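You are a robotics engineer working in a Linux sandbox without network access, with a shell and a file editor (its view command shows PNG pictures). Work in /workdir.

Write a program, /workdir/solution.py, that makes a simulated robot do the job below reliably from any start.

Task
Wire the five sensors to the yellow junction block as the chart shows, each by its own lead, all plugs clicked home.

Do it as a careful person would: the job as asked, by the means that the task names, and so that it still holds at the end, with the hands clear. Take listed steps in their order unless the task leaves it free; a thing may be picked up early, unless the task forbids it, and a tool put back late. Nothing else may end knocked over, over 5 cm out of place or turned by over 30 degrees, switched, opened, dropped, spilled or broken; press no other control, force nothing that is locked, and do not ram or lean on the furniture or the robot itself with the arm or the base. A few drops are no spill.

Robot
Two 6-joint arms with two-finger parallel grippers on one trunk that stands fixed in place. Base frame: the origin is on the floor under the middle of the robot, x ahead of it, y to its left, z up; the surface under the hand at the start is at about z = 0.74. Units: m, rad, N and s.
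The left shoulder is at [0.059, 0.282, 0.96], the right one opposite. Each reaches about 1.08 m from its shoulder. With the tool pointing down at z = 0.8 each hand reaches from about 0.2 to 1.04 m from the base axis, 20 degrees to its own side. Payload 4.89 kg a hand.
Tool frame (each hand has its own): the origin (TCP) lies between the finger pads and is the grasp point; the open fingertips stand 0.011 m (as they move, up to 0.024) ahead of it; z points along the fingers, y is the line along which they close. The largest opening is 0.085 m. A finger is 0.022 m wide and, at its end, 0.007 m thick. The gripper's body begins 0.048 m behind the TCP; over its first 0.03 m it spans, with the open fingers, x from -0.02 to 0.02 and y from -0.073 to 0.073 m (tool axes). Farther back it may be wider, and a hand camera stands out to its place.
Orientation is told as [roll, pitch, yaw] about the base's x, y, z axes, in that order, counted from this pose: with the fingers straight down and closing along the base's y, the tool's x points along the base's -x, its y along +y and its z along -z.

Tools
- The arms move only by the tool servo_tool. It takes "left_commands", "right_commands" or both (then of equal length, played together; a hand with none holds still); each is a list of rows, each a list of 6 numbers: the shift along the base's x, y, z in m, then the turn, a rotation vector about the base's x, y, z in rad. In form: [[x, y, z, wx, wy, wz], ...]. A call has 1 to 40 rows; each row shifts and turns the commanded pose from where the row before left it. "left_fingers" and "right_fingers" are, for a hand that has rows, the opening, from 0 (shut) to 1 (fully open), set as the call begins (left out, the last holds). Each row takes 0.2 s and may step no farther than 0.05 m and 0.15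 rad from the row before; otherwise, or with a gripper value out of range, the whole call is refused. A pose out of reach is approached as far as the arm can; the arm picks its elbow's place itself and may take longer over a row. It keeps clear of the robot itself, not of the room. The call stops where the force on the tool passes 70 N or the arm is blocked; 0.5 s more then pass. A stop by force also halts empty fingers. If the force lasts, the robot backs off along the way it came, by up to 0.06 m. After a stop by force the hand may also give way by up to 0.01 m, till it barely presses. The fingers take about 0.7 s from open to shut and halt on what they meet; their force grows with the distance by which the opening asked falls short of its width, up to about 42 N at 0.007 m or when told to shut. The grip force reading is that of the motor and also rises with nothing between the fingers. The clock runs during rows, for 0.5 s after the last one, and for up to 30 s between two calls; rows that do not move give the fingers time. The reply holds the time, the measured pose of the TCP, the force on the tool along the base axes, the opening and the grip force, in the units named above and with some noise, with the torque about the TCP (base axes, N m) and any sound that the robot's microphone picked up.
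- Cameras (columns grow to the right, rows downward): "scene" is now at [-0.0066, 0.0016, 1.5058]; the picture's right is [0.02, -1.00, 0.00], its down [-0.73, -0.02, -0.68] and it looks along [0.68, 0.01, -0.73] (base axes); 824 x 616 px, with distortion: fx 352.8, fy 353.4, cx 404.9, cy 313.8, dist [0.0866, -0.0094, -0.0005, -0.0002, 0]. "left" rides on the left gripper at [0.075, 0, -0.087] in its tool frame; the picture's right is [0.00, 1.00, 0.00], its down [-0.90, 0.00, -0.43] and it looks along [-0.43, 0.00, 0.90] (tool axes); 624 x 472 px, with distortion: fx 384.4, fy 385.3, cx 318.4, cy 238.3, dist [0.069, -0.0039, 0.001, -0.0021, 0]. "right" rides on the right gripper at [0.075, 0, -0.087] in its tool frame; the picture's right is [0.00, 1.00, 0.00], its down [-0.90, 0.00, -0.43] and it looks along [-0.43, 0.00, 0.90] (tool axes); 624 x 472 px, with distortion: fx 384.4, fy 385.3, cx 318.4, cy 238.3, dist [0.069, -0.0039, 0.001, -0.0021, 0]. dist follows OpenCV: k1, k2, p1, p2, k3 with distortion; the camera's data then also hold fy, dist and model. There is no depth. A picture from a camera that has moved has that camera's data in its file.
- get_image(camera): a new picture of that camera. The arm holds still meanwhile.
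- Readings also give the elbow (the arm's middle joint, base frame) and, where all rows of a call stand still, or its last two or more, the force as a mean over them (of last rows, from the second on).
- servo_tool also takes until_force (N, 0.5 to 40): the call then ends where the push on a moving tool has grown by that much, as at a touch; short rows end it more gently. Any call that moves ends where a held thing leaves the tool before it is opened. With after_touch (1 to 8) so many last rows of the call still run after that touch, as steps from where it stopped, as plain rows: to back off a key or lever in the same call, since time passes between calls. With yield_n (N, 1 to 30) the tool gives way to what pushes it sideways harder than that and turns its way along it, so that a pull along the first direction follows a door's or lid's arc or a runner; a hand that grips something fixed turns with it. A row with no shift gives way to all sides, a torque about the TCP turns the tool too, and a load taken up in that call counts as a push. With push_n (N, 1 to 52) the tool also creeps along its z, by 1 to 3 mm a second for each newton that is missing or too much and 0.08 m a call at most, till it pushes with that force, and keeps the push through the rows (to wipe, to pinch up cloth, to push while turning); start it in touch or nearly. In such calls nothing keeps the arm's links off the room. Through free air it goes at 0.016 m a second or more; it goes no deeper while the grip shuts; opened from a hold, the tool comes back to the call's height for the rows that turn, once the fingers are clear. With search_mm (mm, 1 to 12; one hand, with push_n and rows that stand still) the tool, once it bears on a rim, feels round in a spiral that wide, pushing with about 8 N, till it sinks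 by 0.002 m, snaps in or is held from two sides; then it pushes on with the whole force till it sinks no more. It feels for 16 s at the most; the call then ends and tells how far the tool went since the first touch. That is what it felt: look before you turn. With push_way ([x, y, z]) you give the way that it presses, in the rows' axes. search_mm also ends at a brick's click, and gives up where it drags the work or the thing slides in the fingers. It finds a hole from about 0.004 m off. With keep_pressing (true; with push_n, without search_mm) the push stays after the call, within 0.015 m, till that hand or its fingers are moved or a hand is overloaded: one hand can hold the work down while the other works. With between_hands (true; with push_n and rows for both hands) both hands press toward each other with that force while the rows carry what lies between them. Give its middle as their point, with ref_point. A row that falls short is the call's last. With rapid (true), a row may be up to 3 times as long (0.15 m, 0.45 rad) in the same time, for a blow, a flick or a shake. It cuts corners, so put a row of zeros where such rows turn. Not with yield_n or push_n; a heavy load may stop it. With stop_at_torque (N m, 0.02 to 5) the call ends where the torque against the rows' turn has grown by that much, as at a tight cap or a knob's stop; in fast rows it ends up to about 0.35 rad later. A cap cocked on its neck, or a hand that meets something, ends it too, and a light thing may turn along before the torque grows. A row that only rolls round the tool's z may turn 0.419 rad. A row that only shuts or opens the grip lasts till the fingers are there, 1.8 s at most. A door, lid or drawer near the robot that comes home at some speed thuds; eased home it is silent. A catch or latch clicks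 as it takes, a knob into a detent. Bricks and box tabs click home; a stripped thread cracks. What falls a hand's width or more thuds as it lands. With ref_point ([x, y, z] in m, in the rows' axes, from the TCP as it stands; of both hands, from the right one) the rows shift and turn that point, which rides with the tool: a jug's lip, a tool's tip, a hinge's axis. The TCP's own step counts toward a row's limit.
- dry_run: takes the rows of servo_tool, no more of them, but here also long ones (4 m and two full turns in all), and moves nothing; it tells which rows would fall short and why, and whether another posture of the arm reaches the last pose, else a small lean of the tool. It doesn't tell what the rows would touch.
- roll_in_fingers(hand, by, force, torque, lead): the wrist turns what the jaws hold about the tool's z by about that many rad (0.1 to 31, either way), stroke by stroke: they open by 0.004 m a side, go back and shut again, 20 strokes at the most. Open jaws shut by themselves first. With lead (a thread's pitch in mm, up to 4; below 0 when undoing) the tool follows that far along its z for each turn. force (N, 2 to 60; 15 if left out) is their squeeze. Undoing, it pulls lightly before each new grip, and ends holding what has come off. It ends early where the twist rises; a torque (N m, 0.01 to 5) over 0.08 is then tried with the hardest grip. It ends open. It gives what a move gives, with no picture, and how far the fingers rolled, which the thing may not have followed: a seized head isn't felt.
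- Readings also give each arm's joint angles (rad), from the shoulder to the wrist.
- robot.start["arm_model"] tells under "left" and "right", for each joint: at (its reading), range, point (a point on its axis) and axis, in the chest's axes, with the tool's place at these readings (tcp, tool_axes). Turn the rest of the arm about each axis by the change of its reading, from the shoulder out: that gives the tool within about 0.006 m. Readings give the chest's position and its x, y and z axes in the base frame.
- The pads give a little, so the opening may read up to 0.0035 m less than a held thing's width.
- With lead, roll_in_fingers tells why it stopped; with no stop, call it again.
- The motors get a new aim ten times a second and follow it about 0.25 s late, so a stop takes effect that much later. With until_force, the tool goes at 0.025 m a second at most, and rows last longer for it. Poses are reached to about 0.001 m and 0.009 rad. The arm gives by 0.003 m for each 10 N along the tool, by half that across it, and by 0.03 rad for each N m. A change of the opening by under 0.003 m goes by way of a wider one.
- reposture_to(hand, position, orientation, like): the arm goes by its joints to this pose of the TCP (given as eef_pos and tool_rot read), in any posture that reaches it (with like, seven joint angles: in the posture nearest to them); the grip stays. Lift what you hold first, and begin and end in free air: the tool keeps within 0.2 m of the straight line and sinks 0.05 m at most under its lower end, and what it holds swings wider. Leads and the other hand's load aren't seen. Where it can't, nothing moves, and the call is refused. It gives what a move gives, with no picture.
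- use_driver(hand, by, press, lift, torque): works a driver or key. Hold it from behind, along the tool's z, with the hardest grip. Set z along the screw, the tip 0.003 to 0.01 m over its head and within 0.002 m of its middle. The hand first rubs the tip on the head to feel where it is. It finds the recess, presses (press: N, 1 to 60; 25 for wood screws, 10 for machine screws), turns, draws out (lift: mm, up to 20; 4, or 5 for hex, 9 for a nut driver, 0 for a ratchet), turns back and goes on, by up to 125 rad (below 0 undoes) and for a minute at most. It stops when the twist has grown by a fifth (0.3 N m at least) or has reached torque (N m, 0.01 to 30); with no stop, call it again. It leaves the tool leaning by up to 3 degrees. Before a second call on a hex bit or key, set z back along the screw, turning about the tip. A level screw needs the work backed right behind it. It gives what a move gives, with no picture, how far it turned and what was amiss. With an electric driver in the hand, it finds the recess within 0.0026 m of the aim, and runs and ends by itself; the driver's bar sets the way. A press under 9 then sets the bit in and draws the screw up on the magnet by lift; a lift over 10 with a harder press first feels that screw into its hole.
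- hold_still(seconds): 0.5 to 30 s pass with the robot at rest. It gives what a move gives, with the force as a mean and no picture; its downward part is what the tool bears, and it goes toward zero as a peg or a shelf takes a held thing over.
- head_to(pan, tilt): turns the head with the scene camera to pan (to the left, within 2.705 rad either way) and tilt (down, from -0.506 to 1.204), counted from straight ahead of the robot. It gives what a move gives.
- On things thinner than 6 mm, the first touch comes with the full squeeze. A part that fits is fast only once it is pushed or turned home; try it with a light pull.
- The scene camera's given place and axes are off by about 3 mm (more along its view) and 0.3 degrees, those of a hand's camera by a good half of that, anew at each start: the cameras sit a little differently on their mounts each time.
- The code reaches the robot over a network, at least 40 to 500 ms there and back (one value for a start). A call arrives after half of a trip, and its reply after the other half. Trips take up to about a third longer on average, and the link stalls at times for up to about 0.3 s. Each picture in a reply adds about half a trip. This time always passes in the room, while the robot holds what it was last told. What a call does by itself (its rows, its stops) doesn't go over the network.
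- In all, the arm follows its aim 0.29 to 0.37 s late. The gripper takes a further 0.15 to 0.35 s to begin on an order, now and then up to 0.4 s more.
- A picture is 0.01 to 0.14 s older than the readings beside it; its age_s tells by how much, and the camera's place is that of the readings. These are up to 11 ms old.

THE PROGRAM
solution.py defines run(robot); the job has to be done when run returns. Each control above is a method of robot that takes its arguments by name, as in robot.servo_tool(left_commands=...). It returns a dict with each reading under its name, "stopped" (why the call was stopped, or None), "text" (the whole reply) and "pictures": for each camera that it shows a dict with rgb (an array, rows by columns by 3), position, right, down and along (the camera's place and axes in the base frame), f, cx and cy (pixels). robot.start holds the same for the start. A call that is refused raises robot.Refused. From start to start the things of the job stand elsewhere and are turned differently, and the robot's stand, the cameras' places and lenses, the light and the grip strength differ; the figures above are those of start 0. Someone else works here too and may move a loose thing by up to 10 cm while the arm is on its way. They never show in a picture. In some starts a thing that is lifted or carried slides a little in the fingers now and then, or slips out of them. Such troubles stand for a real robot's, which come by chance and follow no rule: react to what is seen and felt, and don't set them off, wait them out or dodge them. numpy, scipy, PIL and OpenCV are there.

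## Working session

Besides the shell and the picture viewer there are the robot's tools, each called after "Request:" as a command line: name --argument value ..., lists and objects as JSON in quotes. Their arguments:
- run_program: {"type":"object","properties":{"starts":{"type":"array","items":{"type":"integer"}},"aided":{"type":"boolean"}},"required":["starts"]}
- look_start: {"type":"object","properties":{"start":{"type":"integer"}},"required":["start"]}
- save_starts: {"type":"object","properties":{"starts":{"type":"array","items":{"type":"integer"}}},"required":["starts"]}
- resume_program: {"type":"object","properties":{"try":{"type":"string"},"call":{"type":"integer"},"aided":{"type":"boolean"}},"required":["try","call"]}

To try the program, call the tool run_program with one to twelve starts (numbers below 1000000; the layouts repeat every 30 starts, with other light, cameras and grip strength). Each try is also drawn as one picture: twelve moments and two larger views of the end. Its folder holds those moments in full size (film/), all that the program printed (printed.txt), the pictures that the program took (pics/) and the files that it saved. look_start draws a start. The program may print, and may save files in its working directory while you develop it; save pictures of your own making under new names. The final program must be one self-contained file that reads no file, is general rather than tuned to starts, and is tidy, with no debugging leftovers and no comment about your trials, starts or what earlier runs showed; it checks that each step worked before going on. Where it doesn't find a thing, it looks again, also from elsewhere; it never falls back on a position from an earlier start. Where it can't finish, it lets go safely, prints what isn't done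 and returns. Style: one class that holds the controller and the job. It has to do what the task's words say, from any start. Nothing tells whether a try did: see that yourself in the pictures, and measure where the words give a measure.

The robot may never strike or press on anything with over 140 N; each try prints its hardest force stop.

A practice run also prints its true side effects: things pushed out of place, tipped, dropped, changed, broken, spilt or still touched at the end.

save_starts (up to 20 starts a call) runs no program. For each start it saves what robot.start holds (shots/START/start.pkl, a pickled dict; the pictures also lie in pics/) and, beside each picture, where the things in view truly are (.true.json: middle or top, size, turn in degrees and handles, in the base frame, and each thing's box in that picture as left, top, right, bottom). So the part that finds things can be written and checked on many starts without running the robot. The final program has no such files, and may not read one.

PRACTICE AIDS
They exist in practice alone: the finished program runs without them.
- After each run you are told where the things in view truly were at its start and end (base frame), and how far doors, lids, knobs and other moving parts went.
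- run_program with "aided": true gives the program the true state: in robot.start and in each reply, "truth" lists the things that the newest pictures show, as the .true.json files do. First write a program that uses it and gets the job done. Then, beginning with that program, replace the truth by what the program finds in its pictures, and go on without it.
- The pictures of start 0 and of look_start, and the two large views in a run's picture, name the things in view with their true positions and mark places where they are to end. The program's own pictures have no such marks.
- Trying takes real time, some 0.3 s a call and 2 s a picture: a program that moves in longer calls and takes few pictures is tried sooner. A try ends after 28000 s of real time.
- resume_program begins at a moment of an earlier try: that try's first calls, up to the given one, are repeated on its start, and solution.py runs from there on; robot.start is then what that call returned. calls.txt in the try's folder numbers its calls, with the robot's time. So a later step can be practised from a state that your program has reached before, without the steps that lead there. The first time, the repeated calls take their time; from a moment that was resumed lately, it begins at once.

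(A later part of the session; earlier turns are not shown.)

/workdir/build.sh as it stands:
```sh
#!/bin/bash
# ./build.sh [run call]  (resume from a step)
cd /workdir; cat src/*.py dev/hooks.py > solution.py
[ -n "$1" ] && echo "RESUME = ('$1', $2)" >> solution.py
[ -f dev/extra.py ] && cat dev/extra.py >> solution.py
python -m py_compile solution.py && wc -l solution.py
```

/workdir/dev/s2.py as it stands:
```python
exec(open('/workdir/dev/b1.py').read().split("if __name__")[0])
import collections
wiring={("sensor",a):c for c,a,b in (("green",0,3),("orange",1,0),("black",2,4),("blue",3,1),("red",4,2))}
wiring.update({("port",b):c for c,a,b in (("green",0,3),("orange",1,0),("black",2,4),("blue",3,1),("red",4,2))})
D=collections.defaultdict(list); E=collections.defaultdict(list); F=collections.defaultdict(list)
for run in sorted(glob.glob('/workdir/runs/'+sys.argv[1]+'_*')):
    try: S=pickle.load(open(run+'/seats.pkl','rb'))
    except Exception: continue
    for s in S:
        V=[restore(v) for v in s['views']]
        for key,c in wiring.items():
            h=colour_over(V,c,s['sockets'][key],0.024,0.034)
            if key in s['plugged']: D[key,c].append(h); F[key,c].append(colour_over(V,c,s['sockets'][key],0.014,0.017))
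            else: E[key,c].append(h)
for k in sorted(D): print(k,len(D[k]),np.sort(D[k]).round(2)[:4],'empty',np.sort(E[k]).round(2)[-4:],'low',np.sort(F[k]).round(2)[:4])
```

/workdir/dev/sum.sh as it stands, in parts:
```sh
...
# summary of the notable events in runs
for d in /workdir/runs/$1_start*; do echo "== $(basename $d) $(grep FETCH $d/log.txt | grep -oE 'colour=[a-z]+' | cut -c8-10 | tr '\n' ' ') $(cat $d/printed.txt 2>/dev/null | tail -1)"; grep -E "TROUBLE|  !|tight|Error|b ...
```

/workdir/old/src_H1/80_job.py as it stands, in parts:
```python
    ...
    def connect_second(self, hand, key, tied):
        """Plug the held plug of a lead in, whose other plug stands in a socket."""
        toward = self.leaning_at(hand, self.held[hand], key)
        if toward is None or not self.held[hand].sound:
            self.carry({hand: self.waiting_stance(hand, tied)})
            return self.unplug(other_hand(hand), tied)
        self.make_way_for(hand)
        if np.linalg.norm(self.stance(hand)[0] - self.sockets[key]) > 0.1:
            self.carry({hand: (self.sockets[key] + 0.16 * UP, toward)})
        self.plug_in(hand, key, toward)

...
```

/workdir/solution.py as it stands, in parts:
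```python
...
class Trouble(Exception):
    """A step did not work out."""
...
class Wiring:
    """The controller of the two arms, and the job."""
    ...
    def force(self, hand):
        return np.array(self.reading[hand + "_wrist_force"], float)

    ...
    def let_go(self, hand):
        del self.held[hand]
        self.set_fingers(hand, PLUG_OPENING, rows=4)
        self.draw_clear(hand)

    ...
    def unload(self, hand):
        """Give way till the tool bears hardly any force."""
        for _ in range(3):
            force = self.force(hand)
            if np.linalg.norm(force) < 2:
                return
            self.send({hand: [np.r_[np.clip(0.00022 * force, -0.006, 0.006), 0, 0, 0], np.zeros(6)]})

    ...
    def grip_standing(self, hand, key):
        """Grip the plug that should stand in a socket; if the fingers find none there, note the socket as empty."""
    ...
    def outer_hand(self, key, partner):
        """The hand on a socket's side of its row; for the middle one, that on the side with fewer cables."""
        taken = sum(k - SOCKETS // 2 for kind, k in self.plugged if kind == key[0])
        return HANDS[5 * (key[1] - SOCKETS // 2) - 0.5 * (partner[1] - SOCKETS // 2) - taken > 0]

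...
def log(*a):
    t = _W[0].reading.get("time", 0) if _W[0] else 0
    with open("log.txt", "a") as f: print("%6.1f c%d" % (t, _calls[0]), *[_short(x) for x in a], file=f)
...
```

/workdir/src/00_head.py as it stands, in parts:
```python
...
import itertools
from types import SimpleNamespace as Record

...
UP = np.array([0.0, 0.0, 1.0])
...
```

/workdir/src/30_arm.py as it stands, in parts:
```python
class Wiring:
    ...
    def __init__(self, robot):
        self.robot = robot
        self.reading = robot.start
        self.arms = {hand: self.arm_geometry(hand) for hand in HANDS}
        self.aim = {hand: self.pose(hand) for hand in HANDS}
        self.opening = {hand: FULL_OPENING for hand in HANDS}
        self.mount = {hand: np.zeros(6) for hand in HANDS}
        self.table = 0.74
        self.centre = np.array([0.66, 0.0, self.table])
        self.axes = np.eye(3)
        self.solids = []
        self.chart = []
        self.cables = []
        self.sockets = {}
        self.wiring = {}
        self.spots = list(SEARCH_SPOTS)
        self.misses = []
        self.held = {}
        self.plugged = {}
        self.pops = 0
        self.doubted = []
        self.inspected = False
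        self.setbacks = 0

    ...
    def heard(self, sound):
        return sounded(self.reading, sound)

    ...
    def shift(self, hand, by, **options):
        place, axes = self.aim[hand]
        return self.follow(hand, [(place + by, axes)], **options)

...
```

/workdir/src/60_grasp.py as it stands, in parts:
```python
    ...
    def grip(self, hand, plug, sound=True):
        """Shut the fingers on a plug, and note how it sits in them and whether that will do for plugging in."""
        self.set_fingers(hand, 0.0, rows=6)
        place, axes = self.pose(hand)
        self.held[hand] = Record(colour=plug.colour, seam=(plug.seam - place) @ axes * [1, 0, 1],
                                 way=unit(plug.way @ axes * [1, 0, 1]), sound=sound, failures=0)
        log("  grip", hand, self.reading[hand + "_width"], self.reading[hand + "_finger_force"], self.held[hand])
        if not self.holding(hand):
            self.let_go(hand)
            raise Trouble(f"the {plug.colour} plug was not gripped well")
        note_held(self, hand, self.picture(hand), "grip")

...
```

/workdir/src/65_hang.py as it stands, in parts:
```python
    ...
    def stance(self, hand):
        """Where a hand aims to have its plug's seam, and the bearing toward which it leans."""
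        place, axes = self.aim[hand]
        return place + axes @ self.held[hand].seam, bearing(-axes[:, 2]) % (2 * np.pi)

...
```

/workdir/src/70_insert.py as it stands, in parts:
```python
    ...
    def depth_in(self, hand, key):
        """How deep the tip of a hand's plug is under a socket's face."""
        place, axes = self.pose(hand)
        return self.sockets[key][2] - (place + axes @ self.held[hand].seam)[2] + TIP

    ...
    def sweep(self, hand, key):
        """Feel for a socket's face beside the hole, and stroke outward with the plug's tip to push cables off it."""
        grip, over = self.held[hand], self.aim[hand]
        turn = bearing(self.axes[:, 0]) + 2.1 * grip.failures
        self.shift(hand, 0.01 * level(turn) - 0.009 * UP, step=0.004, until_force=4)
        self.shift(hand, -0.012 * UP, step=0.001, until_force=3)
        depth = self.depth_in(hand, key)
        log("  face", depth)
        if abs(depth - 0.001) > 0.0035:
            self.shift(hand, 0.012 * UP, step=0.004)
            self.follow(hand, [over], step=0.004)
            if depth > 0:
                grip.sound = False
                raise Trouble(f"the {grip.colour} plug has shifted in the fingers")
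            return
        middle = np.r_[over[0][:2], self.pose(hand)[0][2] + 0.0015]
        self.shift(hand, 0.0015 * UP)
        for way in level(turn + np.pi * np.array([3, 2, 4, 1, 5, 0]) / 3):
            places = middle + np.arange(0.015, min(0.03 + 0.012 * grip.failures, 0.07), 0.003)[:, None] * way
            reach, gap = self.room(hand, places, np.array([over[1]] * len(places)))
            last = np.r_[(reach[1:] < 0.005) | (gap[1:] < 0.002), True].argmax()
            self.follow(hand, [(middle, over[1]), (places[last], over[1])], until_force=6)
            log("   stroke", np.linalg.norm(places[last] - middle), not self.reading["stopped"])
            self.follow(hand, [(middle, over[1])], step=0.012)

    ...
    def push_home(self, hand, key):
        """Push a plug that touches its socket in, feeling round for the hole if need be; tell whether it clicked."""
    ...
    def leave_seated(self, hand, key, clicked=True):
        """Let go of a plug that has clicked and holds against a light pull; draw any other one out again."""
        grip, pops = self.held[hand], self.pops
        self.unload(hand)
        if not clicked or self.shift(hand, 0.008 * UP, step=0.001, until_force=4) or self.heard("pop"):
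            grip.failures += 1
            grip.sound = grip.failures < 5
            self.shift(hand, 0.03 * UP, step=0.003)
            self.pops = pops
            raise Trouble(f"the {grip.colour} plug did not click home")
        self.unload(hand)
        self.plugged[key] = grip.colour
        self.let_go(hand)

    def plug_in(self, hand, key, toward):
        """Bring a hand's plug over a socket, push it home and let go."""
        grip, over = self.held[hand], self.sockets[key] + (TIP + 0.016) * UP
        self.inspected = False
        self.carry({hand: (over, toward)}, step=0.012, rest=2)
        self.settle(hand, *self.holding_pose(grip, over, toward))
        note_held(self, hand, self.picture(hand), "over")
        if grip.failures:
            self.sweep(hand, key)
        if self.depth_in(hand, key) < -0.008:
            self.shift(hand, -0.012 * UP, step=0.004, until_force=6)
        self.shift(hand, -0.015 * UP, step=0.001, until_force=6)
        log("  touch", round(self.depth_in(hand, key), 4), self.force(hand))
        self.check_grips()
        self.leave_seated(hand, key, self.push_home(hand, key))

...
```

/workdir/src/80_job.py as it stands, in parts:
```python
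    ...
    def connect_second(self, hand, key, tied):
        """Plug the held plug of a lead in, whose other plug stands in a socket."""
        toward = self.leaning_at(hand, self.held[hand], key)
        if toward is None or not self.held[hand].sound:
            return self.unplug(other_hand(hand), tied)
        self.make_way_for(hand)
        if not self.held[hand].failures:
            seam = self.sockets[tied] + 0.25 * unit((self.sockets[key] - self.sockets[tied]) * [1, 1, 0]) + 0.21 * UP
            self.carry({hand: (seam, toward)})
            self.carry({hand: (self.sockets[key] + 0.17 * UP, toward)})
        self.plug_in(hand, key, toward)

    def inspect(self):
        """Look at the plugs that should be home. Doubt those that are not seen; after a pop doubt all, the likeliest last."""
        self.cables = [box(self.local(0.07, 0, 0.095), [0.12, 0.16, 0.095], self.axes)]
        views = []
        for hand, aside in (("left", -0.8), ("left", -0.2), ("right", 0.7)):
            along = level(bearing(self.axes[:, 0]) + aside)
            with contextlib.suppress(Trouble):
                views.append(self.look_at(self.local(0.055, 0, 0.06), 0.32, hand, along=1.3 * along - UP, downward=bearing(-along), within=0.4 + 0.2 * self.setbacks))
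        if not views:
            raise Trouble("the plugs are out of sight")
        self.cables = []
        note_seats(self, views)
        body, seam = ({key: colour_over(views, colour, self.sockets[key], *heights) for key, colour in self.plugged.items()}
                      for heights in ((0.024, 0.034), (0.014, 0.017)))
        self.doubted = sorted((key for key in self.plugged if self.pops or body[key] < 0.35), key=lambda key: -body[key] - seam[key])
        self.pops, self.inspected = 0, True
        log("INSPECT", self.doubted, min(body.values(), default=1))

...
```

View /workdir/v/a.png

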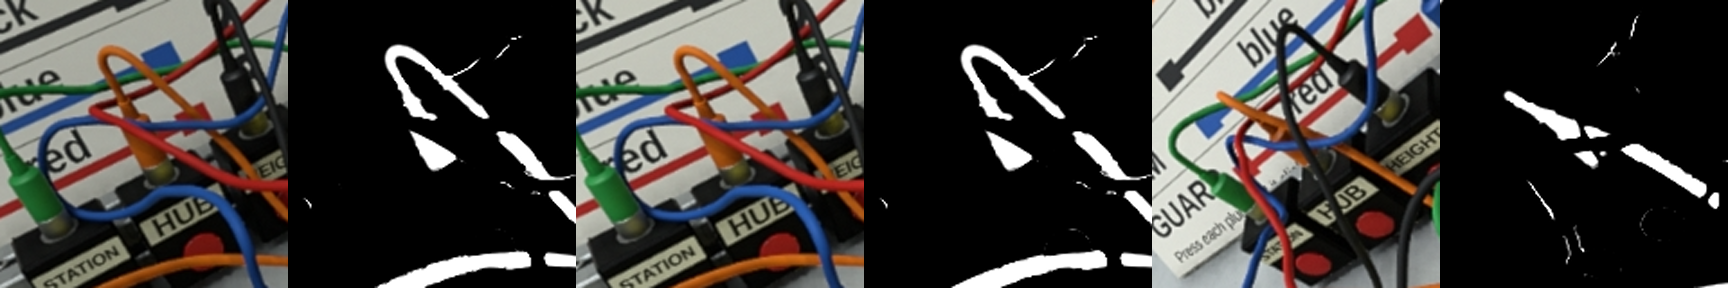

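```bash
cd /workdir; cat > dev/sub.py <<'EOF'
def sub(p, a, b):
    p='/workdir/'+p; s=open(p).read()
    assert s.count(a)==1, (p,a,s.count(a))
    open(p,'w').write(s.replace(a,b))
EOF
cd dev; python - <<'EOF'
from sub import sub
p='src/70_insert.py'
sub('src/30_arm.py','        self.pops = 0\n','        self.attempts = Counter()\n        self.pops = 0\n')
sub('src/00_head.py','from types import','from collections import Counter\nfrom types import')
sub(p,'2.1 * grip.failures','2.1 * self.attempts[key]')
sub(p,'min(0.03 + 0.012 * grip.failures, 0.07)','min(0.03 + 0.012 * self.attempts[key], 0.07)')
sub(p,'''        if not clicked or self.shift(hand, 0.008 * UP, step=0.001, until_force=4) or self.heard("pop"):
            grip.failures += 1
            grip.sound = grip.failures < 5
''','''        shifted = not -0.007 < self.depth_in(hand, key) < 0.014
        if not clicked or self.shift(hand, 0.008 * UP, step=0.001, until_force=4) or self.heard("pop"):
            self.attempts[key] += 1
            grip.sound = not shifted and self.attempts[key] % 5 > 0
''')
sub(p,'        if grip.failures:\n','        if self.attempts[key]:\n')
sub(p,'self.leave_seated(hand, key, self.push_home(hand, key))','self.leave_seated(hand, key, self.depth_in(hand, key) > -0.007 and self.push_home(hand, key))')
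sub(p,'''        self.plugged[key] = grip.colour
''','''        self.plugged[key], self.attempts[key] = grip.colour, 0
''')
sub('src/60_grasp.py','sound=sound, failures=0)','sound=sound)')
sub('src/80_job.py','        if not self.held[hand].failures:\n','        if np.linalg.norm(self.stance(hand)[0] - self.sockets[key]) > 0.1:\n')
sub('src/80_job.py','((0.024, 0.034), (0.014, 0.017))','((0.02, 0.034), (0.014, 0.017))')
sub('src/80_job.py','body[key] < 0.35','body[key] < 0.3')
EOF
sed -i 's/0.024,0.034/0.02,0.034/' s2.py; python s2.py '02[89]'; grep -n "failures" ../src/*.py
```

```text
(('port', 0), 'orange') 32 [1. 1. 1. 1.] empty [0. 0. 0. 0.] low [0.98 0.99 0.99 1.  ]
(('port', 1), 'blue') 33 [0.81 0.92 0.97 0.98] empty [0. 0. 0. 0.] low [0.29 0.35 0.38 0.64]
(('port', 2), 'red') 58 [0.53 0.57 0.6  0.66] empty [0. 0. 0. 0.] low [0.03 0.05 0.09 0.16]
(('port', 3), 'green') 58 [0.86 0.86 0.88 0.88] empty [0. 0. 0. 0.] low [0.42 0.43 0.56 0.59]
(('port', 4), 'black') 50 [0.74 0.77 0.78 0.78] empty [0.   0.   0.02 0.05] low [0.25 0.25 0.27 0.27]
(('sensor', 0), 'green') 58 [0.97 0.98 0.99 0.99] empty [0. 0. 0. 0.] low [0.98 0.98 0.99 1.  ]
(('sensor', 1), 'orange') 32 [0.47 0.58 0.85 0.89] empty [0. 0. 0. 0.] low [0.64 0.99 1.   1.  ]
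(('sensor', 2), 'black') 50 [0.65 0.88 0.89 0.89] empty [0.13 0.14 0.14 0.17] low [0.18 0.28 0.57 0.66]
(('sensor', 3), 'blue') 33 [0.65 0.77 0.83 0.85] empty [0. 0. 0. 0.] low [0.59 0.84 0.99 1.  ]
(('sensor', 4), 'red') 58 [0.98 0.99 1.   1.  ] empty [0.   0.   0.   0.09] low [1. 1. 1. 1.]
../src/80_job.py:119:        failures = 0
../src/80_job.py:120:        while not self.finished() and failures < 40 and self.setbacks < 8:
../src/80_job.py:129:                failures += 1
```

```bash
cd /workdir; cat > dev/extra.py <<'EOF'

# ---- fault injection
def _press(w, hand):
    for limit in (5, 8, 11, 14, 18, 22):
        w.unload(hand); w.shift(hand, 0.0005 * UP, rest=1)
        w.shift(hand, -0.012 * UP, step=0.0006, until_force=limit)
        log("   press", limit, w.heard("snap"), w.depth_in(hand, w._key), w.force(hand)[2], w.reading[hand + "_finger_force"], (w.reading["stopped"] or "")[:70])
        if w.heard("snap"): _press0(w, hand); return True
    return False
_press0 = Wiring.press
_plug_in = Wiring.plug_in
def _plug(w, hand, key, toward):
    w._key = key
    Wiring.press = _press if len(w.plugged) < 2 else _press0
    try: return _plug_in(w, hand, key, toward)
    finally: Wiring.press = _press0
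Wiring.plug_in = _plug
_step0 = Wiring.next_step
def _step(w):
    if not hasattr(w, "mode"):
        w.mode = [0, 1, 2, 3, 4, 5, 0, 1, 4][int(abs(w.robot.start["left_eef_pos"][0] + w.robot.start["right_eef_pos"][1]) * 1e4) % 9]; w.fired = False
        print("mode", w.mode); log("MODE", w.mode)
    n = len(w.plugged)
    if w.mode in (2, 3) and n == 2 + w.mode and len(w.held) == 4 - w.mode:
        w.setbacks = 8; raise Trouble("injected")
    if not w.fired and not w.held and n == {0: 6, 1: 10, 4: 10, 5: 8}.get(w.mode):
        w.fired = True
        if w.mode == 5: w.pops = 1; return
        key = [k for k in w.plugged if k[0] == ("sensor" if w.mode == 0 else "port")][1]
        hand, colour = w.outer_hand(key, key), w.plugged[key]
        log("INJECT", key)
        w.grip_standing(hand, key)
        for _ in range(12):
            w.shift(hand, 0.001 * UP, rest=1)
            if w.pops: break
        if w.mode == 1:
            w.shift(hand, -0.01 * UP, step=0.001, until_force=2); log("rest", w.depth_in(hand, key), w.heard("snap"))
        else:
            w.shift(hand, 0.02 * UP, step=0.003); w.shift(hand, (0.035 if w.mode == 0 else -0.04) * w.axes[:, 0], step=0.005)
        if w.mode == 4: w.pops = 0
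        w.let_go(hand)
        return
    return _step0(w)
Wiring.next_step = _step
EOF
./build.sh; python dev/lint.py solution.py | grep -v "never used _"; python -c "import solution"
```

```text
1726 solution.py
unused w in _truth
unused colour in _step
```

Request:
run_program --starts '[141,151,159,162,163,164,166,167,168,169,170,172]' --aided true

```text
start 141: the program ran to its end; ended at 1202 s after 459 calls; force stops 0; side effects: none; picture: runs/030_start141/film.png
truly, at the start (base frame, m): green lead middle [0.527, 0.347, 0.743]; green plug middle [0.572, 0.227, 0.747], turned -149.0 degrees; green plug middle [0.613, 0.252, 0.747], turned 32.0 degrees; orange lead middle [0.854, -0.301, 0.743]; orange plug middle [0.791, -0.189, 0.747], turned 19.0 degrees; orange plug middle [0.836, -0.174, 0.747], turned 19.0 degrees; black lead middle [0.827, 0.439, 0.743]; black plug middle [0.786, 0.318, 0.747], turned 172.0 degrees; black plug middle [0.834, 0.311, 0.747], turned -8.0 degrees; blue lead middle [0.72, -0.322, 0.743]; blue plug middle [0.647, -0.216, 0.747], turned 24.0 degrees; blue plug middle [0.691, -0.197, 0.747], turned -156.0 degrees; red lead middle [0.659, 0.384, 0.743]; red plug middle [0.69, 0.259, 0.747], turned -156.0 degrees; red plug middle [0.734, 0.279, 0.747], turned 25.0 degrees
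truly, at the end (base frame, m): green lead middle [0.759, 0.052, 0.841]; green plug middle [0.666, -0.006, 0.789], turned 89.0 degrees; green plug middle [0.8, 0.162, 0.819], turned 96.0 degrees; orange lead middle [0.702, 0.121, 0.834]; orange plug middle [0.8, 0.106, 0.819], turned -9.0 degrees; orange plug middle [0.666, 0.162, 0.789], turned 47.0 degrees; black lead middle [0.748, -0.018, 0.809]; black plug middle [0.8, 0.05, 0.819], turned 106.0 degrees; black plug middle [0.666, -0.062, 0.789], turned 15.0 degrees; blue lead middle [0.782, 0.093, 0.831]; blue plug middle [0.8, -0.006, 0.819], turned 103.0 degrees; blue plug middle [0.666, 0.106, 0.789], turned -152.0 degrees; red lead middle [0.776, 0.047, 0.855]; red plug middle [0.8, -0.062, 0.819], turned 164.0 degrees; red plug middle [0.667, 0.05, 0.789], turned 176.0 degrees
mode 0
Setback: the orange plug was not gripped well.
solution.py:1636: RuntimeWarning: invalid value encountered in arccos
  log("  held", tag, ((t["centre"] - c) @ R * 1000).round(1), "tilt", np.degrees(np.arccos(abs((R @ h.way)[2]))).round(1), t["tilt"], "width", w.reading[hand + "_width"])
Done: all five leads are connected.
plugged 10 t 1202.0

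start 151: the program ran to its end; ended at 529 s after 209 calls; force stops 0; side effects: none; picture: runs/030_start151/film.png
truly, at the start (base frame, m): green lead middle [0.549, 0.324, 0.743]; green plug middle [0.518, 0.199, 0.747], turned 176.0 degrees; green plug middle [0.566, 0.197, 0.747], turned -3.0 degrees; orange lead middle [0.731, -0.381, 0.745]; orange plug middle [0.677, -0.267, 0.747], turned 32.0 degrees; orange plug middle [0.719, -0.262, 0.748], turned -162.0 degrees; black lead middle [0.834, 0.327, 0.743]; black plug middle [0.773, 0.214, 0.747], turned 162.0 degrees; black plug middle [0.818, 0.199, 0.747], turned -18.0 degrees; blue lead middle [0.604, -0.33, 0.743]; blue plug middle [0.531, -0.219, 0.747], turned 26.0 degrees; blue plug middle [0.578, -0.209, 0.747], turned -158.0 degrees; red lead middle [0.617, 0.364, 0.743]; red plug middle [0.604, 0.236, 0.747], turned -175.0 degrees; red plug middle [0.652, 0.24, 0.747], turned 5.0 degrees; wiring chart middle [0.937, -0.09, 0.873], turned -97.0 degrees
truly, at the end (base frame, m): green lead middle [0.549, 0.324, 0.743]; green plug middle [0.518, 0.199, 0.747], turned 176.0 degrees; green plug middle [0.566, 0.197, 0.747], turned -3.0 degrees; orange lead middle [0.676, 0.023, 0.811]; orange plug middle [0.616, 0.112, 0.789], turned -149.0 degrees; orange plug middle [0.749, 0.055, 0.819], turned -141.0 degrees; black lead middle [0.7, -0.078, 0.809]; black plug middle [0.75, 0.0, 0.819], turned 99.0 degrees; black plug middle [0.616, -0.112, 0.789], turned 7.0 degrees; blue lead middle [0.664, 0.027, 0.82]; blue plug middle [0.75, -0.056, 0.819], turned 89.0 degrees; blue plug middle [0.52, 0.04, 0.748], turned 40.0 degrees; red lead middle [0.617, 0.364, 0.743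]; red plug middle [0.604, 0.236, 0.747], turned -175.0 degrees; red plug middle [0.652, 0.24, 0.747], turned 5.0 degrees
mode 3
Setback: injected.
Not done: these leads are not connected: green, blue, red.
plugged 5 t 529.1

start 159: the program ran to its end; ended at 1282 s after 429 calls; force stops 0; side effects: none; picture: runs/030_start159/film.png
truly, at the start (base frame, m): green lead middle [0.646, 0.39, 0.743]; green plug middle [0.604, 0.269, 0.747], turned 171.0 degrees; green plug middle [0.652, 0.262, 0.747], turned -8.0 degrees; orange lead middle [0.799, -0.334, 0.743]; orange plug middle [0.789, -0.206, 0.747], turned -6.0 degrees; orange plug middle [0.837, -0.211, 0.747], turned -6.0 degrees; black lead middle [0.776, 0.432, 0.745]; black plug middle [0.826, 0.313, 0.748], turned 21.0 degrees; black plug middle [0.862, 0.339, 0.747], turned 33.0 degrees; blue lead middle [0.634, -0.294, 0.743]; blue plug middle [0.675, -0.172, 0.747], turned -29.0 degrees; blue plug middle [0.717, -0.196, 0.747], turned 150.0 degrees; red lead middle [0.759, 0.373, 0.743]; red plug middle [0.727, 0.248, 0.747], turned 0.0 degrees; red plug middle [0.776, 0.246, 0.747], turned -3.0 degrees
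truly, at the end (base frame, m): green lead middle [0.802, 0.069, 0.812]; green plug middle [0.85, 0.162, 0.819], turned 97.0 degrees; green plug middle [0.716, -0.006, 0.789], turned -8.0 degrees; orange lead middle [0.775, 0.07, 0.823]; orange plug middle [0.716, 0.162, 0.789], turned 18.0 degrees; orange plug middle [0.85, 0.106, 0.819], turned -19.0 degrees; black lead middle [0.807, -0.029, 0.808]; black plug middle [0.716, -0.062, 0.789], turned 78.0 degrees; black plug middle [0.85, 0.05, 0.819], turned 99.0 degrees; blue lead middle [0.823, 0.091, 0.835]; blue plug middle [0.716, 0.106, 0.789], turned 99.0 degrees; blue plug middle [0.85, -0.006, 0.819], turned 88.0 degrees; red lead middle [0.807, 0.051, 0.843]; red plug middle [0.716, 0.05, 0.789], turned 179.0 degrees; red plug middle [0.85, -0.062, 0.819], turned 27.0 degrees
mode 0
solution.py:1636: RuntimeWarning: invalid value encountered in arccos
  log("  held", tag, ((t["centre"] - c) @ R * 1000).round(1), "tilt", np.degrees(np.arccos(abs((R @ h.way)[2]))).round(1), t["tilt"], "width", w.reading[hand + "_width"])
Setback: the orange plug was not gripped well.
Done: all five leads are connected.
plugged 10 t 1282.1

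start 162: the program ran to its end; ended at 1335 s after 499 calls; force stops 0; side effects: none; picture: runs/030_start162/film.png
truly, at the start (base frame, m): green lead middle [0.633, 0.325, 0.743]; green plug middle [0.608, 0.198, 0.747], turned 179.0 degrees; green plug middle [0.656, 0.198, 0.747], turned 0.0 degrees; orange lead middle [0.726, -0.293, 0.743]; orange plug middle [0.765, -0.171, 0.747], turned -28.0 degrees; orange plug middle [0.807, -0.194, 0.747], turned -28.0 degrees; black lead middle [0.864, 0.405, 0.744]; black plug middle [0.844, 0.279, 0.747], turned -177.0 degrees; black plug middle [0.885, 0.278, 0.747], turned 179.0 degrees; blue lead middle [0.627, -0.294, 0.743]; blue plug middle [0.621, -0.166, 0.747], turned -8.0 degrees; blue plug middle [0.669, -0.173, 0.747], turned 171.0 degrees; red lead middle [0.825, 0.423, 0.744]; red plug middle [0.741, 0.336, 0.747], turned 157.0 degrees; red plug middle [0.778, 0.295, 0.747], turned -31.0 degrees
truly, at the end (base frame, m): green lead middle [0.798, 0.07, 0.81]; green plug middle [0.85, 0.162, 0.819], turned 91.0 degrees; green plug middle [0.716, -0.006, 0.789], turned -1.0 degrees; orange lead middle [0.787, 0.073, 0.822]; orange plug middle [0.85, 0.106, 0.819], turned 75.0 degrees; orange plug middle [0.716, 0.162, 0.789], turned 31.0 degrees; black lead middle [0.747, 0.037, 0.828]; black plug middle [0.716, -0.062, 0.789], turned 173.0 degrees; black plug middle [0.85, 0.05, 0.819], turned 132.0 degrees; blue lead middle [0.832, 0.087, 0.819]; blue plug middle [0.716, 0.106, 0.789], turned -176.0 degrees; blue plug middle [0.85, -0.006, 0.819], turned 88.0 degrees; red lead middle [0.754, -0.053, 0.854]; red plug middle [0.716, 0.05, 0.789], turned -8.0 degrees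; red plug middle [0.85, -0.062, 0.819], turned 140.0 degrees
mode 5
Setback: the green plug did not click home.
Done: all five leads are connected.
plugged 10 t 1334.6

start 163: the program ran to its end; ended at 1717 s after 646 calls; force stops 0; side effects: none; picture: runs/030_start163/film.png
truly, at the start (base frame, m): green lead middle [0.742, 0.417, 0.743]; green plug middle [0.654, 0.324, 0.747], turned 147.0 degrees; green plug middle [0.695, 0.298, 0.747], turned -32.0 degrees; orange lead middle [0.81, -0.251, 0.743]; orange plug middle [0.848, -0.128, 0.747], turned -28.0 degrees; orange plug middle [0.891, -0.151, 0.747], turned -28.0 degrees; black lead middle [0.848, 0.303, 0.743]; black plug middle [0.82, 0.178, 0.747], turned 179.0 degrees; black plug middle [0.868, 0.177, 0.747], turned -1.0 degrees; blue lead middle [0.685, -0.307, 0.743]; blue plug middle [0.681, -0.178, 0.747], turned -9.0 degrees; blue plug middle [0.729, -0.186, 0.747], turned 171.0 degrees; red lead middle [0.839, 0.387, 0.745]; red plug middle [0.794, 0.266, 0.747], turned 171.0 degrees; red plug middle [0.842, 0.259, 0.747], turned 169.0 degrees
truly, at the end (base frame, m): green lead middle [0.847, 0.102, 0.815]; green plug middle [0.766, -0.006, 0.789], turned 119.0 degrees; green plug middle [0.901, 0.162, 0.819], turned -166.0 degrees; orange lead middle [0.834, 0.091, 0.813]; orange plug middle [0.9, 0.106, 0.819], turned -2.0 degrees; orange plug middle [0.766, 0.162, 0.789], turned 29.0 degrees; black lead middle [0.828, -0.017, 0.806]; black plug middle [0.9, 0.05, 0.819], turned -19.0 degrees; black plug middle [0.765, -0.062, 0.789], turned -67.0 degrees; blue lead middle [0.874, 0.043, 0.863]; blue plug middle [0.766, 0.106, 0.789], turned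 96.0 degrees; blue plug middle [0.9, -0.006, 0.819], turned -93.0 degrees; red lead middle [0.855, 0.028, 0.803]; red plug middle [0.766, 0.05, 0.789], turned 138.0 degrees; red plug middle [0.9, -0.062, 0.819], turned 53.0 degrees
mode 4
Setback: the black plug was not gripped well.
Setback: the black plug has slipped out of the left hand.
Setback: the green plug was not gripped well.
Setback: the green plug was not gripped well.
Setback: the blue plug was not gripped well.
Done: all five leads are connected.
plugged 10 t 1716.8

start 164: the program ran to its end; ended at 599 s after 229 calls; force stops 0; side effects: none; picture: runs/030_start164/film.png
truly, at the start (base frame, m): green lead middle [0.487, 0.313, 0.743]; green plug middle [0.433, 0.196, 0.747], turned 165.0 degrees; green plug middle [0.48, 0.184, 0.747], turned -14.0 degrees; orange lead middle [0.716, -0.382, 0.743]; orange plug middle [0.669, -0.263, 0.747], turned 11.0 degrees; orange plug middle [0.716, -0.253, 0.747], turned 11.0 degrees; black lead middle [0.689, 0.41, 0.743]; black plug middle [0.647, 0.289, 0.747], turned -8.0 degrees; black plug middle [0.694, 0.282, 0.747], turned -8.0 degrees; blue lead middle [0.51, -0.276, 0.743]; blue plug middle [0.448, -0.163, 0.747], turned 18.0 degrees; blue plug middle [0.494, -0.148, 0.747], turned -162.0 degrees; red lead middle [0.613, 0.314, 0.743]; red plug middle [0.626, 0.211, 0.747], turned 167.0 degrees; red plug middle [0.673, 0.201, 0.747], turned -12.0 degrees
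truly, at the end (base frame, m): green lead middle [0.487, 0.313, 0.743]; green plug middle [0.433, 0.196, 0.747], turned 165.0 degrees; green plug middle [0.48, 0.184, 0.747], turned -14.0 degrees; orange lead middle [0.633, 0.032, 0.804]; orange plug middle [0.566, 0.112, 0.789], turned 17.0 degrees; orange plug middle [0.7, 0.055, 0.819], turned 162.0 degrees; black lead middle [0.683, -0.092, 0.822]; black plug middle [0.566, -0.112, 0.789], turned 48.0 degrees; black plug middle [0.7, 0.0, 0.819], turned 92.0 degrees; blue lead middle [0.609, 0.043, 0.801]; blue plug middle [0.7, -0.056, 0.819], turned 103.0 degrees; blue plug middle [0.481, 0.126, 0.751], turned 134.0 degrees; red lead middle [0.616, 0.315, 0.743]; red plug middle [0.626, 0.211, 0.748], turned 168.0 degrees; red plug middle [0.675, 0.202, 0.748], turned -20.0 degrees
mode 3
Setback: the orange plug has slipped out of the left hand.
Setback: injected.
Not done: these leads are not connected: green, blue, red.
plugged 5 t 599.2

start 166: the program ran to its end; ended at 1277 s after 482 calls; force stops 0; side effects: none; picture: runs/030_start166/film.png
truly, at the start (base frame, m): green lead middle [0.545, 0.279, 0.743]; green plug middle [0.485, 0.177, 0.747], turned -33.0 degrees; green plug middle [0.524, 0.149, 0.747], turned -34.0 degrees; orange lead middle [0.774, -0.304, 0.743]; orange plug middle [0.758, -0.177, 0.747], turned -4.0 degrees; orange plug middle [0.806, -0.18, 0.747], turned -3.0 degrees; black lead middle [0.761, 0.403, 0.743]; black plug middle [0.731, 0.278, 0.747], turned 177.0 degrees; black plug middle [0.779, 0.276, 0.747], turned -2.0 degrees; blue lead middle [0.583, -0.288, 0.743]; blue plug middle [0.515, -0.179, 0.747], turned 22.0 degrees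; blue plug middle [0.559, -0.161, 0.747], turned -159.0 degrees; red lead middle [0.638, 0.39, 0.743]; red plug middle [0.572, 0.279, 0.747], turned 160.0 degrees; red plug middle [0.618, 0.263, 0.747], turned -19.0 degrees
truly, at the end (base frame, m): green lead middle [0.715, 0.044, 0.831]; green plug middle [0.616, -0.006, 0.789], turned 40.0 degrees; green plug middle [0.75, 0.161, 0.819], turned 77.0 degrees; orange lead middle [0.688, 0.182, 0.833]; orange plug middle [0.616, 0.162, 0.789], turned -33.0 degrees; orange plug middle [0.75, 0.106, 0.819], turned -18.0 degrees; black lead middle [0.689, -0.005, 0.809]; black plug middle [0.75, 0.05, 0.819], turned 91.0 degrees; black plug middle [0.616, -0.062, 0.789], turned 39.0 degrees; blue lead middle [0.736, 0.088, 0.834]; blue plug middle [0.75, -0.006, 0.819], turned 86.0 degrees; blue plug middle [0.616, 0.106, 0.789], turned -137.0 degrees; red lead middle [0.728, 0.047, 0.865]; red plug middle [0.75, -0.062, 0.819], turned 84.0 degrees; red plug middle [0.616, 0.05, 0.789], turned 176.0 degrees
mode 0
Setback: the orange plug was not gripped well.
Setback: the green plug did not click home.
Done: all five leads are connected.
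plugged 10 t 1277.3

start 167: the program ran to its end; ended at 1533 s after 546 calls; force stops 0; side effects: none; picture: runs/030_start167/film.png
truly, at the start (base frame, m): green lead middle [0.525, 0.389, 0.743]; green plug middle [0.556, 0.264, 0.747], turned -155.0 degrees; green plug middle [0.6, 0.285, 0.747], turned 25.0 degrees; orange lead middle [0.788, -0.313, 0.743]; orange plug middle [0.714, -0.208, 0.747], turned 25.0 degrees; orange plug middle [0.758, -0.188, 0.747], turned 25.0 degrees; black lead middle [0.732, 0.284, 0.743]; black plug middle [0.712, 0.157, 0.747], turned -178.0 degrees; black plug middle [0.76, 0.159, 0.747], turned 2.0 degrees; blue lead middle [0.497, -0.26, 0.741]; blue plug middle [0.54, -0.139, 0.747], turned -31.0 degrees; blue plug middle [0.581, -0.163, 0.747], turned -31.0 degrees; red lead middle [0.641, 0.428, 0.743]; red plug middle [0.683, 0.307, 0.747], turned -150.0 degrees; red plug middle [0.725, 0.33, 0.747], turned 30.0 degrees
truly, at the end (base frame, m): green lead middle [0.775, 0.044, 0.846]; green plug middle [0.666, -0.006, 0.789], turned 92.0 degrees; green plug middle [0.8, 0.162, 0.819], turned 93.0 degrees; orange lead middle [0.719, 0.074, 0.825]; orange plug middle [0.666, 0.162, 0.789], turned 38.0 degrees; orange plug middle [0.8, 0.105, 0.819], turned 127.0 degrees; black lead middle [0.727, 0.014, 0.812]; black plug middle [0.662, -0.064, 0.797], turned -67.0 degrees; black plug middle [0.8, 0.051, 0.819], turned -101.0 degrees; blue lead middle [0.786, 0.093, 0.835]; blue plug middle [0.666, 0.106, 0.789], turned 87.0 degrees; blue plug middle [0.8, -0.006, 0.819], turned 102.0 degrees; red lead middle [0.745, 0.006, 0.796]; red plug middle [0.667, 0.05, 0.789], turned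 160.0 degrees; red plug middle [0.8, -0.062, 0.819], turned 133.0 degrees
mode 1
solution.py:1636: RuntimeWarning: invalid value encountered in arccos
  log("  held", tag, ((t["centre"] - c) @ R * 1000).round(1), "tilt", np.degrees(np.arccos(abs((R @ h.way)[2]))).round(1), t["tilt"], "width", w.reading[hand + "_width"])
Done: all five leads are connected.
plugged 10 t 1532.8

start 168: the program ran to its end; ended at 1026 s after 424 calls; force stops 0; side effects: none; picture: runs/030_start168/film.png
truly, at the start (base frame, m): green lead middle [0.476, 0.302, 0.744]; green plug middle [0.426, 0.184, 0.747], turned 168.0 degrees; green plug middle [0.473, 0.174, 0.747], turned 170.0 degrees; orange lead middle [0.702, -0.403, 0.743]; orange plug middle [0.68, -0.276, 0.747], turned -1.0 degrees; orange plug middle [0.728, -0.278, 0.747], turned -1.0 degrees; black lead middle [0.677, 0.318, 0.743]; black plug middle [0.649, 0.192, 0.747], turned 178.0 degrees; black plug middle [0.697, 0.191, 0.747], turned -2.0 degrees; blue lead middle [0.389, -0.292, 0.74]; blue plug middle [0.428, -0.169, 0.747], turned -29.0 degrees; blue plug middle [0.47, -0.193, 0.747], turned -29.0 degrees; red lead middle [0.514, 0.283, 0.745]; red plug middle [0.55, 0.16, 0.747], turned 25.0 degrees; red plug middle [0.592, 0.18, 0.747], turned 27.0 degrees; wiring chart middle [0.886, 0.051, 0.873], turned -89.0 degrees
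truly, at the end (base frame, m): green lead middle [0.671, -0.069, 0.868]; green plug middle [0.565, -0.106, 0.789], turned -12.0 degrees; green plug middle [0.7, 0.062, 0.819], turned -75.0 degrees; orange lead middle [0.638, -0.015, 0.805]; orange plug middle [0.567, 0.061, 0.79], turned 36.0 degrees; orange plug middle [0.7, 0.006, 0.819], turned 127.0 degrees; black lead middle [0.682, -0.147, 0.823]; black plug middle [0.566, -0.162, 0.789], turned 29.0 degrees; black plug middle [0.7, -0.05, 0.819], turned 95.0 degrees; blue lead middle [0.623, -0.081, 0.804]; blue plug middle [0.566, 0.006, 0.789], turned 13.0 degrees; blue plug middle [0.7, -0.106, 0.819], turned 92.0 degrees; red lead middle [0.652, -0.048, 0.838]; red plug middle [0.7, -0.162, 0.819], turned -175.0 degrees; red plug middle [0.566, -0.05, 0.789], turned -177.0 degrees
mode 1
Setback: the green plug did not click home.
solution.py:1636: RuntimeWarning: invalid value encountered in arccos
  log("  held", tag, ((t["centre"] - c) @ R * 1000).round(1), "tilt", np.degrees(np.arccos(abs((R @ h.way)[2]))).round(1), t["tilt"], "width", w.reading[hand + "_width"])
Done: all five leads are connected.
plugged 10 t 1026.2

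start 169: the program ran to its end; ended at 575 s after 198 calls; force stops 0; side effects: none; picture: runs/030_start169/film.png
truly, at the start (base frame, m): green lead middle [0.396, 0.223, 0.741]; green plug middle [0.446, 0.104, 0.747], turned -146.0 degrees; green plug middle [0.485, 0.131, 0.747], turned -146.0 degrees; orange lead middle [0.604, -0.412, 0.743]; orange plug middle [0.582, -0.285, 0.747], turned -1.0 degrees; orange plug middle [0.63, -0.286, 0.747], turned -1.0 degrees; black lead middle [0.72, 0.374, 0.743]; black plug middle [0.683, 0.25, 0.747], turned 174.0 degrees; black plug middle [0.731, 0.246, 0.747], turned -5.0 degrees; blue lead middle [0.433, -0.319, 0.743]; blue plug middle [0.435, -0.19, 0.747], turned -12.0 degrees; blue plug middle [0.482, -0.2, 0.747], turned 168.0 degrees; red lead middle [0.604, 0.347, 0.743]; red plug middle [0.595, 0.219, 0.747], turned -174.0 degrees; red plug middle [0.642, 0.225, 0.747], turned 7.0 degrees; wiring chart middle [0.922, -0.104, 0.873], turned -97.0 degrees
truly, at the end (base frame, m): green lead middle [0.396, 0.223, 0.741]; green plug middle [0.444, 0.103, 0.747], turned -148.0 degrees; green plug middle [0.485, 0.131, 0.747], turned -146.0 degrees; orange lead middle [0.63, 0.041, 0.806]; orange plug middle [0.567, 0.113, 0.789], turned 46.0 degrees; orange plug middle [0.7, 0.056, 0.819], turned 118.0 degrees; black lead middle [0.637, -0.054, 0.808]; black plug middle [0.7, 0.0, 0.819], turned 79.0 degrees; black plug middle [0.566, -0.112, 0.789], turned 76.0 degrees; blue lead middle [0.539, 0.002, 0.773]; blue plug middle [0.462, 0.115, 0.752], turned 168.0 degrees; blue plug middle [0.45, -0.034, 0.748], turned -149.0 degrees; red lead middle [0.604, 0.347, 0.743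]; red plug middle [0.595, 0.219, 0.747], turned -174.0 degrees; red plug middle [0.642, 0.225, 0.747], turned 7.0 degrees
mode 2
Setback: injected.
Not done: these leads are not connected: green, blue, red.
plugged 4 t 575.2

start 170: the program ran to its end; ended at 1925 s after 633 calls; force stops 0; side effects: none; picture: runs/030_start170/film.png
truly, at the start (base frame, m): green lead middle [0.605, 0.325, 0.743]; green plug middle [0.579, 0.199, 0.747], turned 178.0 degrees; green plug middle [0.627, 0.198, 0.747], turned -1.0 degrees; orange lead middle [0.85, -0.385, 0.743]; orange plug middle [0.782, -0.276, 0.747], turned 21.0 degrees; orange plug middle [0.827, -0.259, 0.747], turned 21.0 degrees; black lead middle [0.917, 0.351, 0.743]; black plug middle [0.867, 0.233, 0.747], turned 167.0 degrees; black plug middle [0.914, 0.223, 0.747], turned -12.0 degrees; blue lead middle [0.601, -0.301, 0.743]; blue plug middle [0.635, -0.177, 0.747], turned -26.0 degrees; blue plug middle [0.678, -0.198, 0.747], turned 154.0 degrees; red lead middle [0.756, 0.364, 0.743]; red plug middle [0.686, 0.256, 0.747], turned 158.0 degrees; red plug middle [0.731, 0.238, 0.747], turned -22.0 degrees
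truly, at the end (base frame, m): green lead middle [0.812, -0.023, 0.874]; green plug middle [0.717, -0.057, 0.789], turned 74.0 degrees; green plug middle [0.85, 0.111, 0.82], turned 105.0 degrees; orange lead middle [0.622, -0.06, 0.776]; orange plug middle [0.653, 0.054, 0.748], turned -108.0 degrees; orange plug middle [0.657, -0.144, 0.748], turned 139.0 degrees; black lead middle [0.796, -0.068, 0.81]; black plug middle [0.85, 0.0, 0.819], turned 77.0 degrees; black plug middle [0.717, -0.111, 0.789], turned 20.0 degrees; blue lead middle [0.819, 0.062, 0.85]; blue plug middle [0.716, 0.056, 0.789], turned 142.0 degrees; blue plug middle [0.85, -0.054, 0.819], turned 81.0 degrees; red lead middle [0.796, -0.03, 0.903]; red plug middle [0.85, -0.112, 0.819], turned 158.0 degrees; red plug middle [0.716, 0.0, 0.789], turned 178.0 degrees
mode 1
solution.py:1636: RuntimeWarning: invalid value encountered in arccos
  log("  held", tag, ((t["centre"] - c) @ R * 1000).round(1), "tilt", np.degrees(np.arccos(abs((R @ h.way)[2]))).round(1), t["tilt"], "width", w.reading[hand + "_width"])
Setback: the orange plug did not click home.
Setback: the orange plug has slipped out of the right hand.
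Setback: the hanging orange plug is not seen clearly.
Setback: the hanging orange plug is not seen clearly.
Setback: the hanging orange plug is not seen clearly.
Setback: the hanging orange plug is not seen clearly.
Setback: the hanging orange plug is not seen clearly.
Setback: the hanging orange plug is not seen clearly.
Setback: the hanging orange plug is not seen clearly.
Setback: the hanging orange plug is not seen clearly.
Not done: these leads are not connected: orange.
plugged 8 t 1924.9

start 172: the program ran to its end; ended at 1395 s after 500 calls; force stops 0; side effects: none; picture: runs/030_start172/film.png
truly, at the start (base frame, m): green lead middle [0.646, 0.388, 0.744]; green plug middle [0.617, 0.263, 0.747], turned 177.0 degrees; green plug middle [0.664, 0.261, 0.747], turned 179.0 degrees; orange lead middle [0.834, -0.266, 0.743]; orange plug middle [0.781, -0.149, 0.747], turned 14.0 degrees; orange plug middle [0.827, -0.137, 0.747], turned 14.0 degrees; black lead middle [0.836, 0.39, 0.743]; black plug middle [0.881, 0.269, 0.747], turned -150.0 degrees; black plug middle [0.922, 0.294, 0.747], turned 31.0 degrees; blue lead middle [0.632, -0.199, 0.743]; blue plug middle [0.636, -0.07, 0.747], turned -13.0 degrees; blue plug middle [0.683, -0.081, 0.747], turned 167.0 degrees; red lead middle [0.667, 0.294, 0.743]; red plug middle [0.64, 0.168, 0.747], turned 178.0 degrees; red plug middle [0.688, 0.167, 0.747], turned -1.0 degrees
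truly, at the end (base frame, m): green lead middle [0.859, 0.051, 0.836]; green plug middle [0.9, 0.162, 0.819], turned 81.0 degrees; green plug middle [0.766, -0.006, 0.789], turned -62.0 degrees; orange lead middle [0.799, 0.124, 0.832]; orange plug middle [0.9, 0.106, 0.819], turned -32.0 degrees; orange plug middle [0.767, 0.162, 0.789], turned 52.0 degrees; black lead middle [0.857, -0.027, 0.808]; black plug middle [0.766, -0.062, 0.789], turned 89.0 degrees; black plug middle [0.9, 0.05, 0.819], turned 101.0 degrees; blue lead middle [0.885, 0.097, 0.833]; blue plug middle [0.767, 0.106, 0.789], turned 159.0 degrees; blue plug middle [0.9, -0.006, 0.819], turned 103.0 degrees; red lead middle [0.876, 0.047, 0.859]; red plug middle [0.9, -0.062, 0.819], turned 127.0 degrees; red plug middle [0.766, 0.05, 0.789], turned 171.0 degrees
mode 0
Setback: the orange plug did not click home.
solution.py:1636: RuntimeWarning: invalid value encountered in arccos
  log("  held", tag, ((t["centre"] - c) @ R * 1000).round(1), "tilt", np.degrees(np.arccos(abs((R @ h.way)[2]))).round(1), t["tilt"], "width", w.reading[hand + "_width"])
Setback: the orange plug was not gripped well.
Done: all five leads are connected.
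plugged 10 t 1395.3
```

```bash
cd /workdir; for s in 167 168; do echo == $s; sed -n '/INJECT/,$p' runs/030_start$s/log.txt | sed -E 's/ +/ /g' | grep -vE "leaning|held grip" | cut -c1-140 | head -50; done; echo; grep -h "press" runs/030_*/log.txt | awk '$5=="True"{print $4, $8}' | sort -n | awk '{printf "%s/%s ", $1, $2}'
```

```text
== 167
1057.2 c383 INJECT ('port', 4)
1072.1 c388 grip right 0.0148 35.8 {colour=black seam=[0.0032 0. 0.0263] way=[0.5737 0. 0.8191] sound=True}
1081.2 c396 ! ['heard: pop']
1084.2 c397 rest 0.0004 False
1094.7 c399 back None 0.18 True [-0.5 -0.3 0.1] [-0.01, 0.0, 0.0]
1120.3 c407 INSPECT [('sensor', 4), ('sensor', 1), ('sensor', 3), ('port', 0), ('port', 1), ('port', 3), ('sensor', 0), ('sensor', 2), ('por
1139.2 c412 grip right 0.015 35.7 {colour=black seam=[0.003 0. 0.0249] way=[0.5721 0. 0.8202] sound=True}
1162.4 c421 back None 0.19 True [-0.5 0.6 0.5] [0.0, 0.04, 0.02]
1185.3 c429 grip left 0.0149 36.4 {colour=red seam=[0.0034 0. 0.0261] way=[0.5761 0. 0.8173] sound=True}
1210.4 c440 back None 0.19 True [-0.5 0.3 -0.5] [0.02, 0.01, 0.0]
1234.2 c447 grip left 0.0152 36.2 {colour=black seam=[0.0057 0. 0.0269] way=[0.5761 0. 0.8173] sound=True}
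1257.2 c455 back None 0.24 True [0.6 0.1 0.7] [-0.02, 0.04, 0.02]
1273.0 c461 grip left 0.0147 36.1 {colour=green seam=[0.0035 0. 0.025 ] way=[0.5761 0. 0.8173] sound=True}
1291.6 c467 back None 0.2 True [0.3 0.6 0.5] [0.05, 0.02, 0.02]
1315.1 c475 grip right 0.0152 35.7 {colour=green seam=[ 0.0034 -0. 0.0265] way=[0.5737 0. 0.8191] sound=True}
1336.0 c483 back None 0.2 True [ 0.1 -0.7 -0.5] [-0.01, 0.01, -0.01]
1357.5 c490 grip left 0.0151 35.8 {colour=blue seam=[0.0033 0. 0.0255] way=[ 0.5737 -0. 0.8191] sound=True}
1374.2 c495 back None 0.2 True [0.4 0.3 0.4] [-0.03, -0.01, 0.0]
1390.4 c501 grip left 0.015 35.3 {colour=orange seam=[0.0034 0. 0.0262] way=[0.5753 0. 0.8179] sound=True}
1407.4 c506 back None 0.2 True [-1. 0.7 -0.4] [0.02, 0.01, 0.02]
1427.2 c512 grip right 0.0146 35.5 {colour=blue seam=[ 0.0035 -0. 0.0251] way=[0.572 0. 0.8202] sound=True}
1449.0 c520 back None 0.21 True [ 0.7 -0.2 0.2] [0.04, 0.0, 0.01]
1469.8 c526 grip left 0.0149 35.9 {colour=orange seam=[ 0.004 -0. 0.0259] way=[ 0.5745 -0. 0.8185] sound=True}
1488.8 c532 back None 0.22 True [ 0.1 -0.7 -1.8] [0.02, 0.03, -0.03]
1509.8 c538 grip right 0.0147 35.7 {colour=red seam=[ 0.0025 -0. 0.0257] way=[0.5696 0. 0.8219] sound=True}
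1529.0 c545 back None 0.18 True [-0.3 -0.3 0. ] [0.03, -0.01, -0.02]
== 168
 896.5 c371 INJECT ('port', 0)
 916.0 c379 grip left 0.0141 36.1 {colour=orange seam=[ 0.004 -0. 0.0259] way=[0.5737 0. 0.8191] sound=True}
 925.5 c390 ! ['heard: pop']
 927.6 c391 rest 0.0016 False
 937.9 c393 back None 0.19 True [ 0. -0.8 -0.2] [-0.01, -0.01, -0.01]
 958.3 c400 INSPECT [('sensor', 1), ('sensor', 3), ('sensor', 4), ('sensor', 0), ('sensor', 2), ('port', 3), ('port', 1), ('port', 4), ('por
 980.1 c408 grip left 0.0149 35.3 {colour=orange seam=[0.0031 0. 0.0259] way=[ 0.5778 -0. 0.8162] sound=True}
1000.5 c416 back None 0.2 True [ 0.1 0.5 -0.4] [-0.02, -0.01, 0.0]
1021.0 c423 INSPECT [] 0.7306

14/23.0 14/25.8 14/30.7 14/31.1 14/31.1 14/34.0 14/35.8 14/35.9 14/36.3 14/36.5 18/21.3 18/22.0 18/30.0 18/30.6 18/30.8 18/33.9 18/35.5 18/35.8 18/36.9 18/44.4 
```

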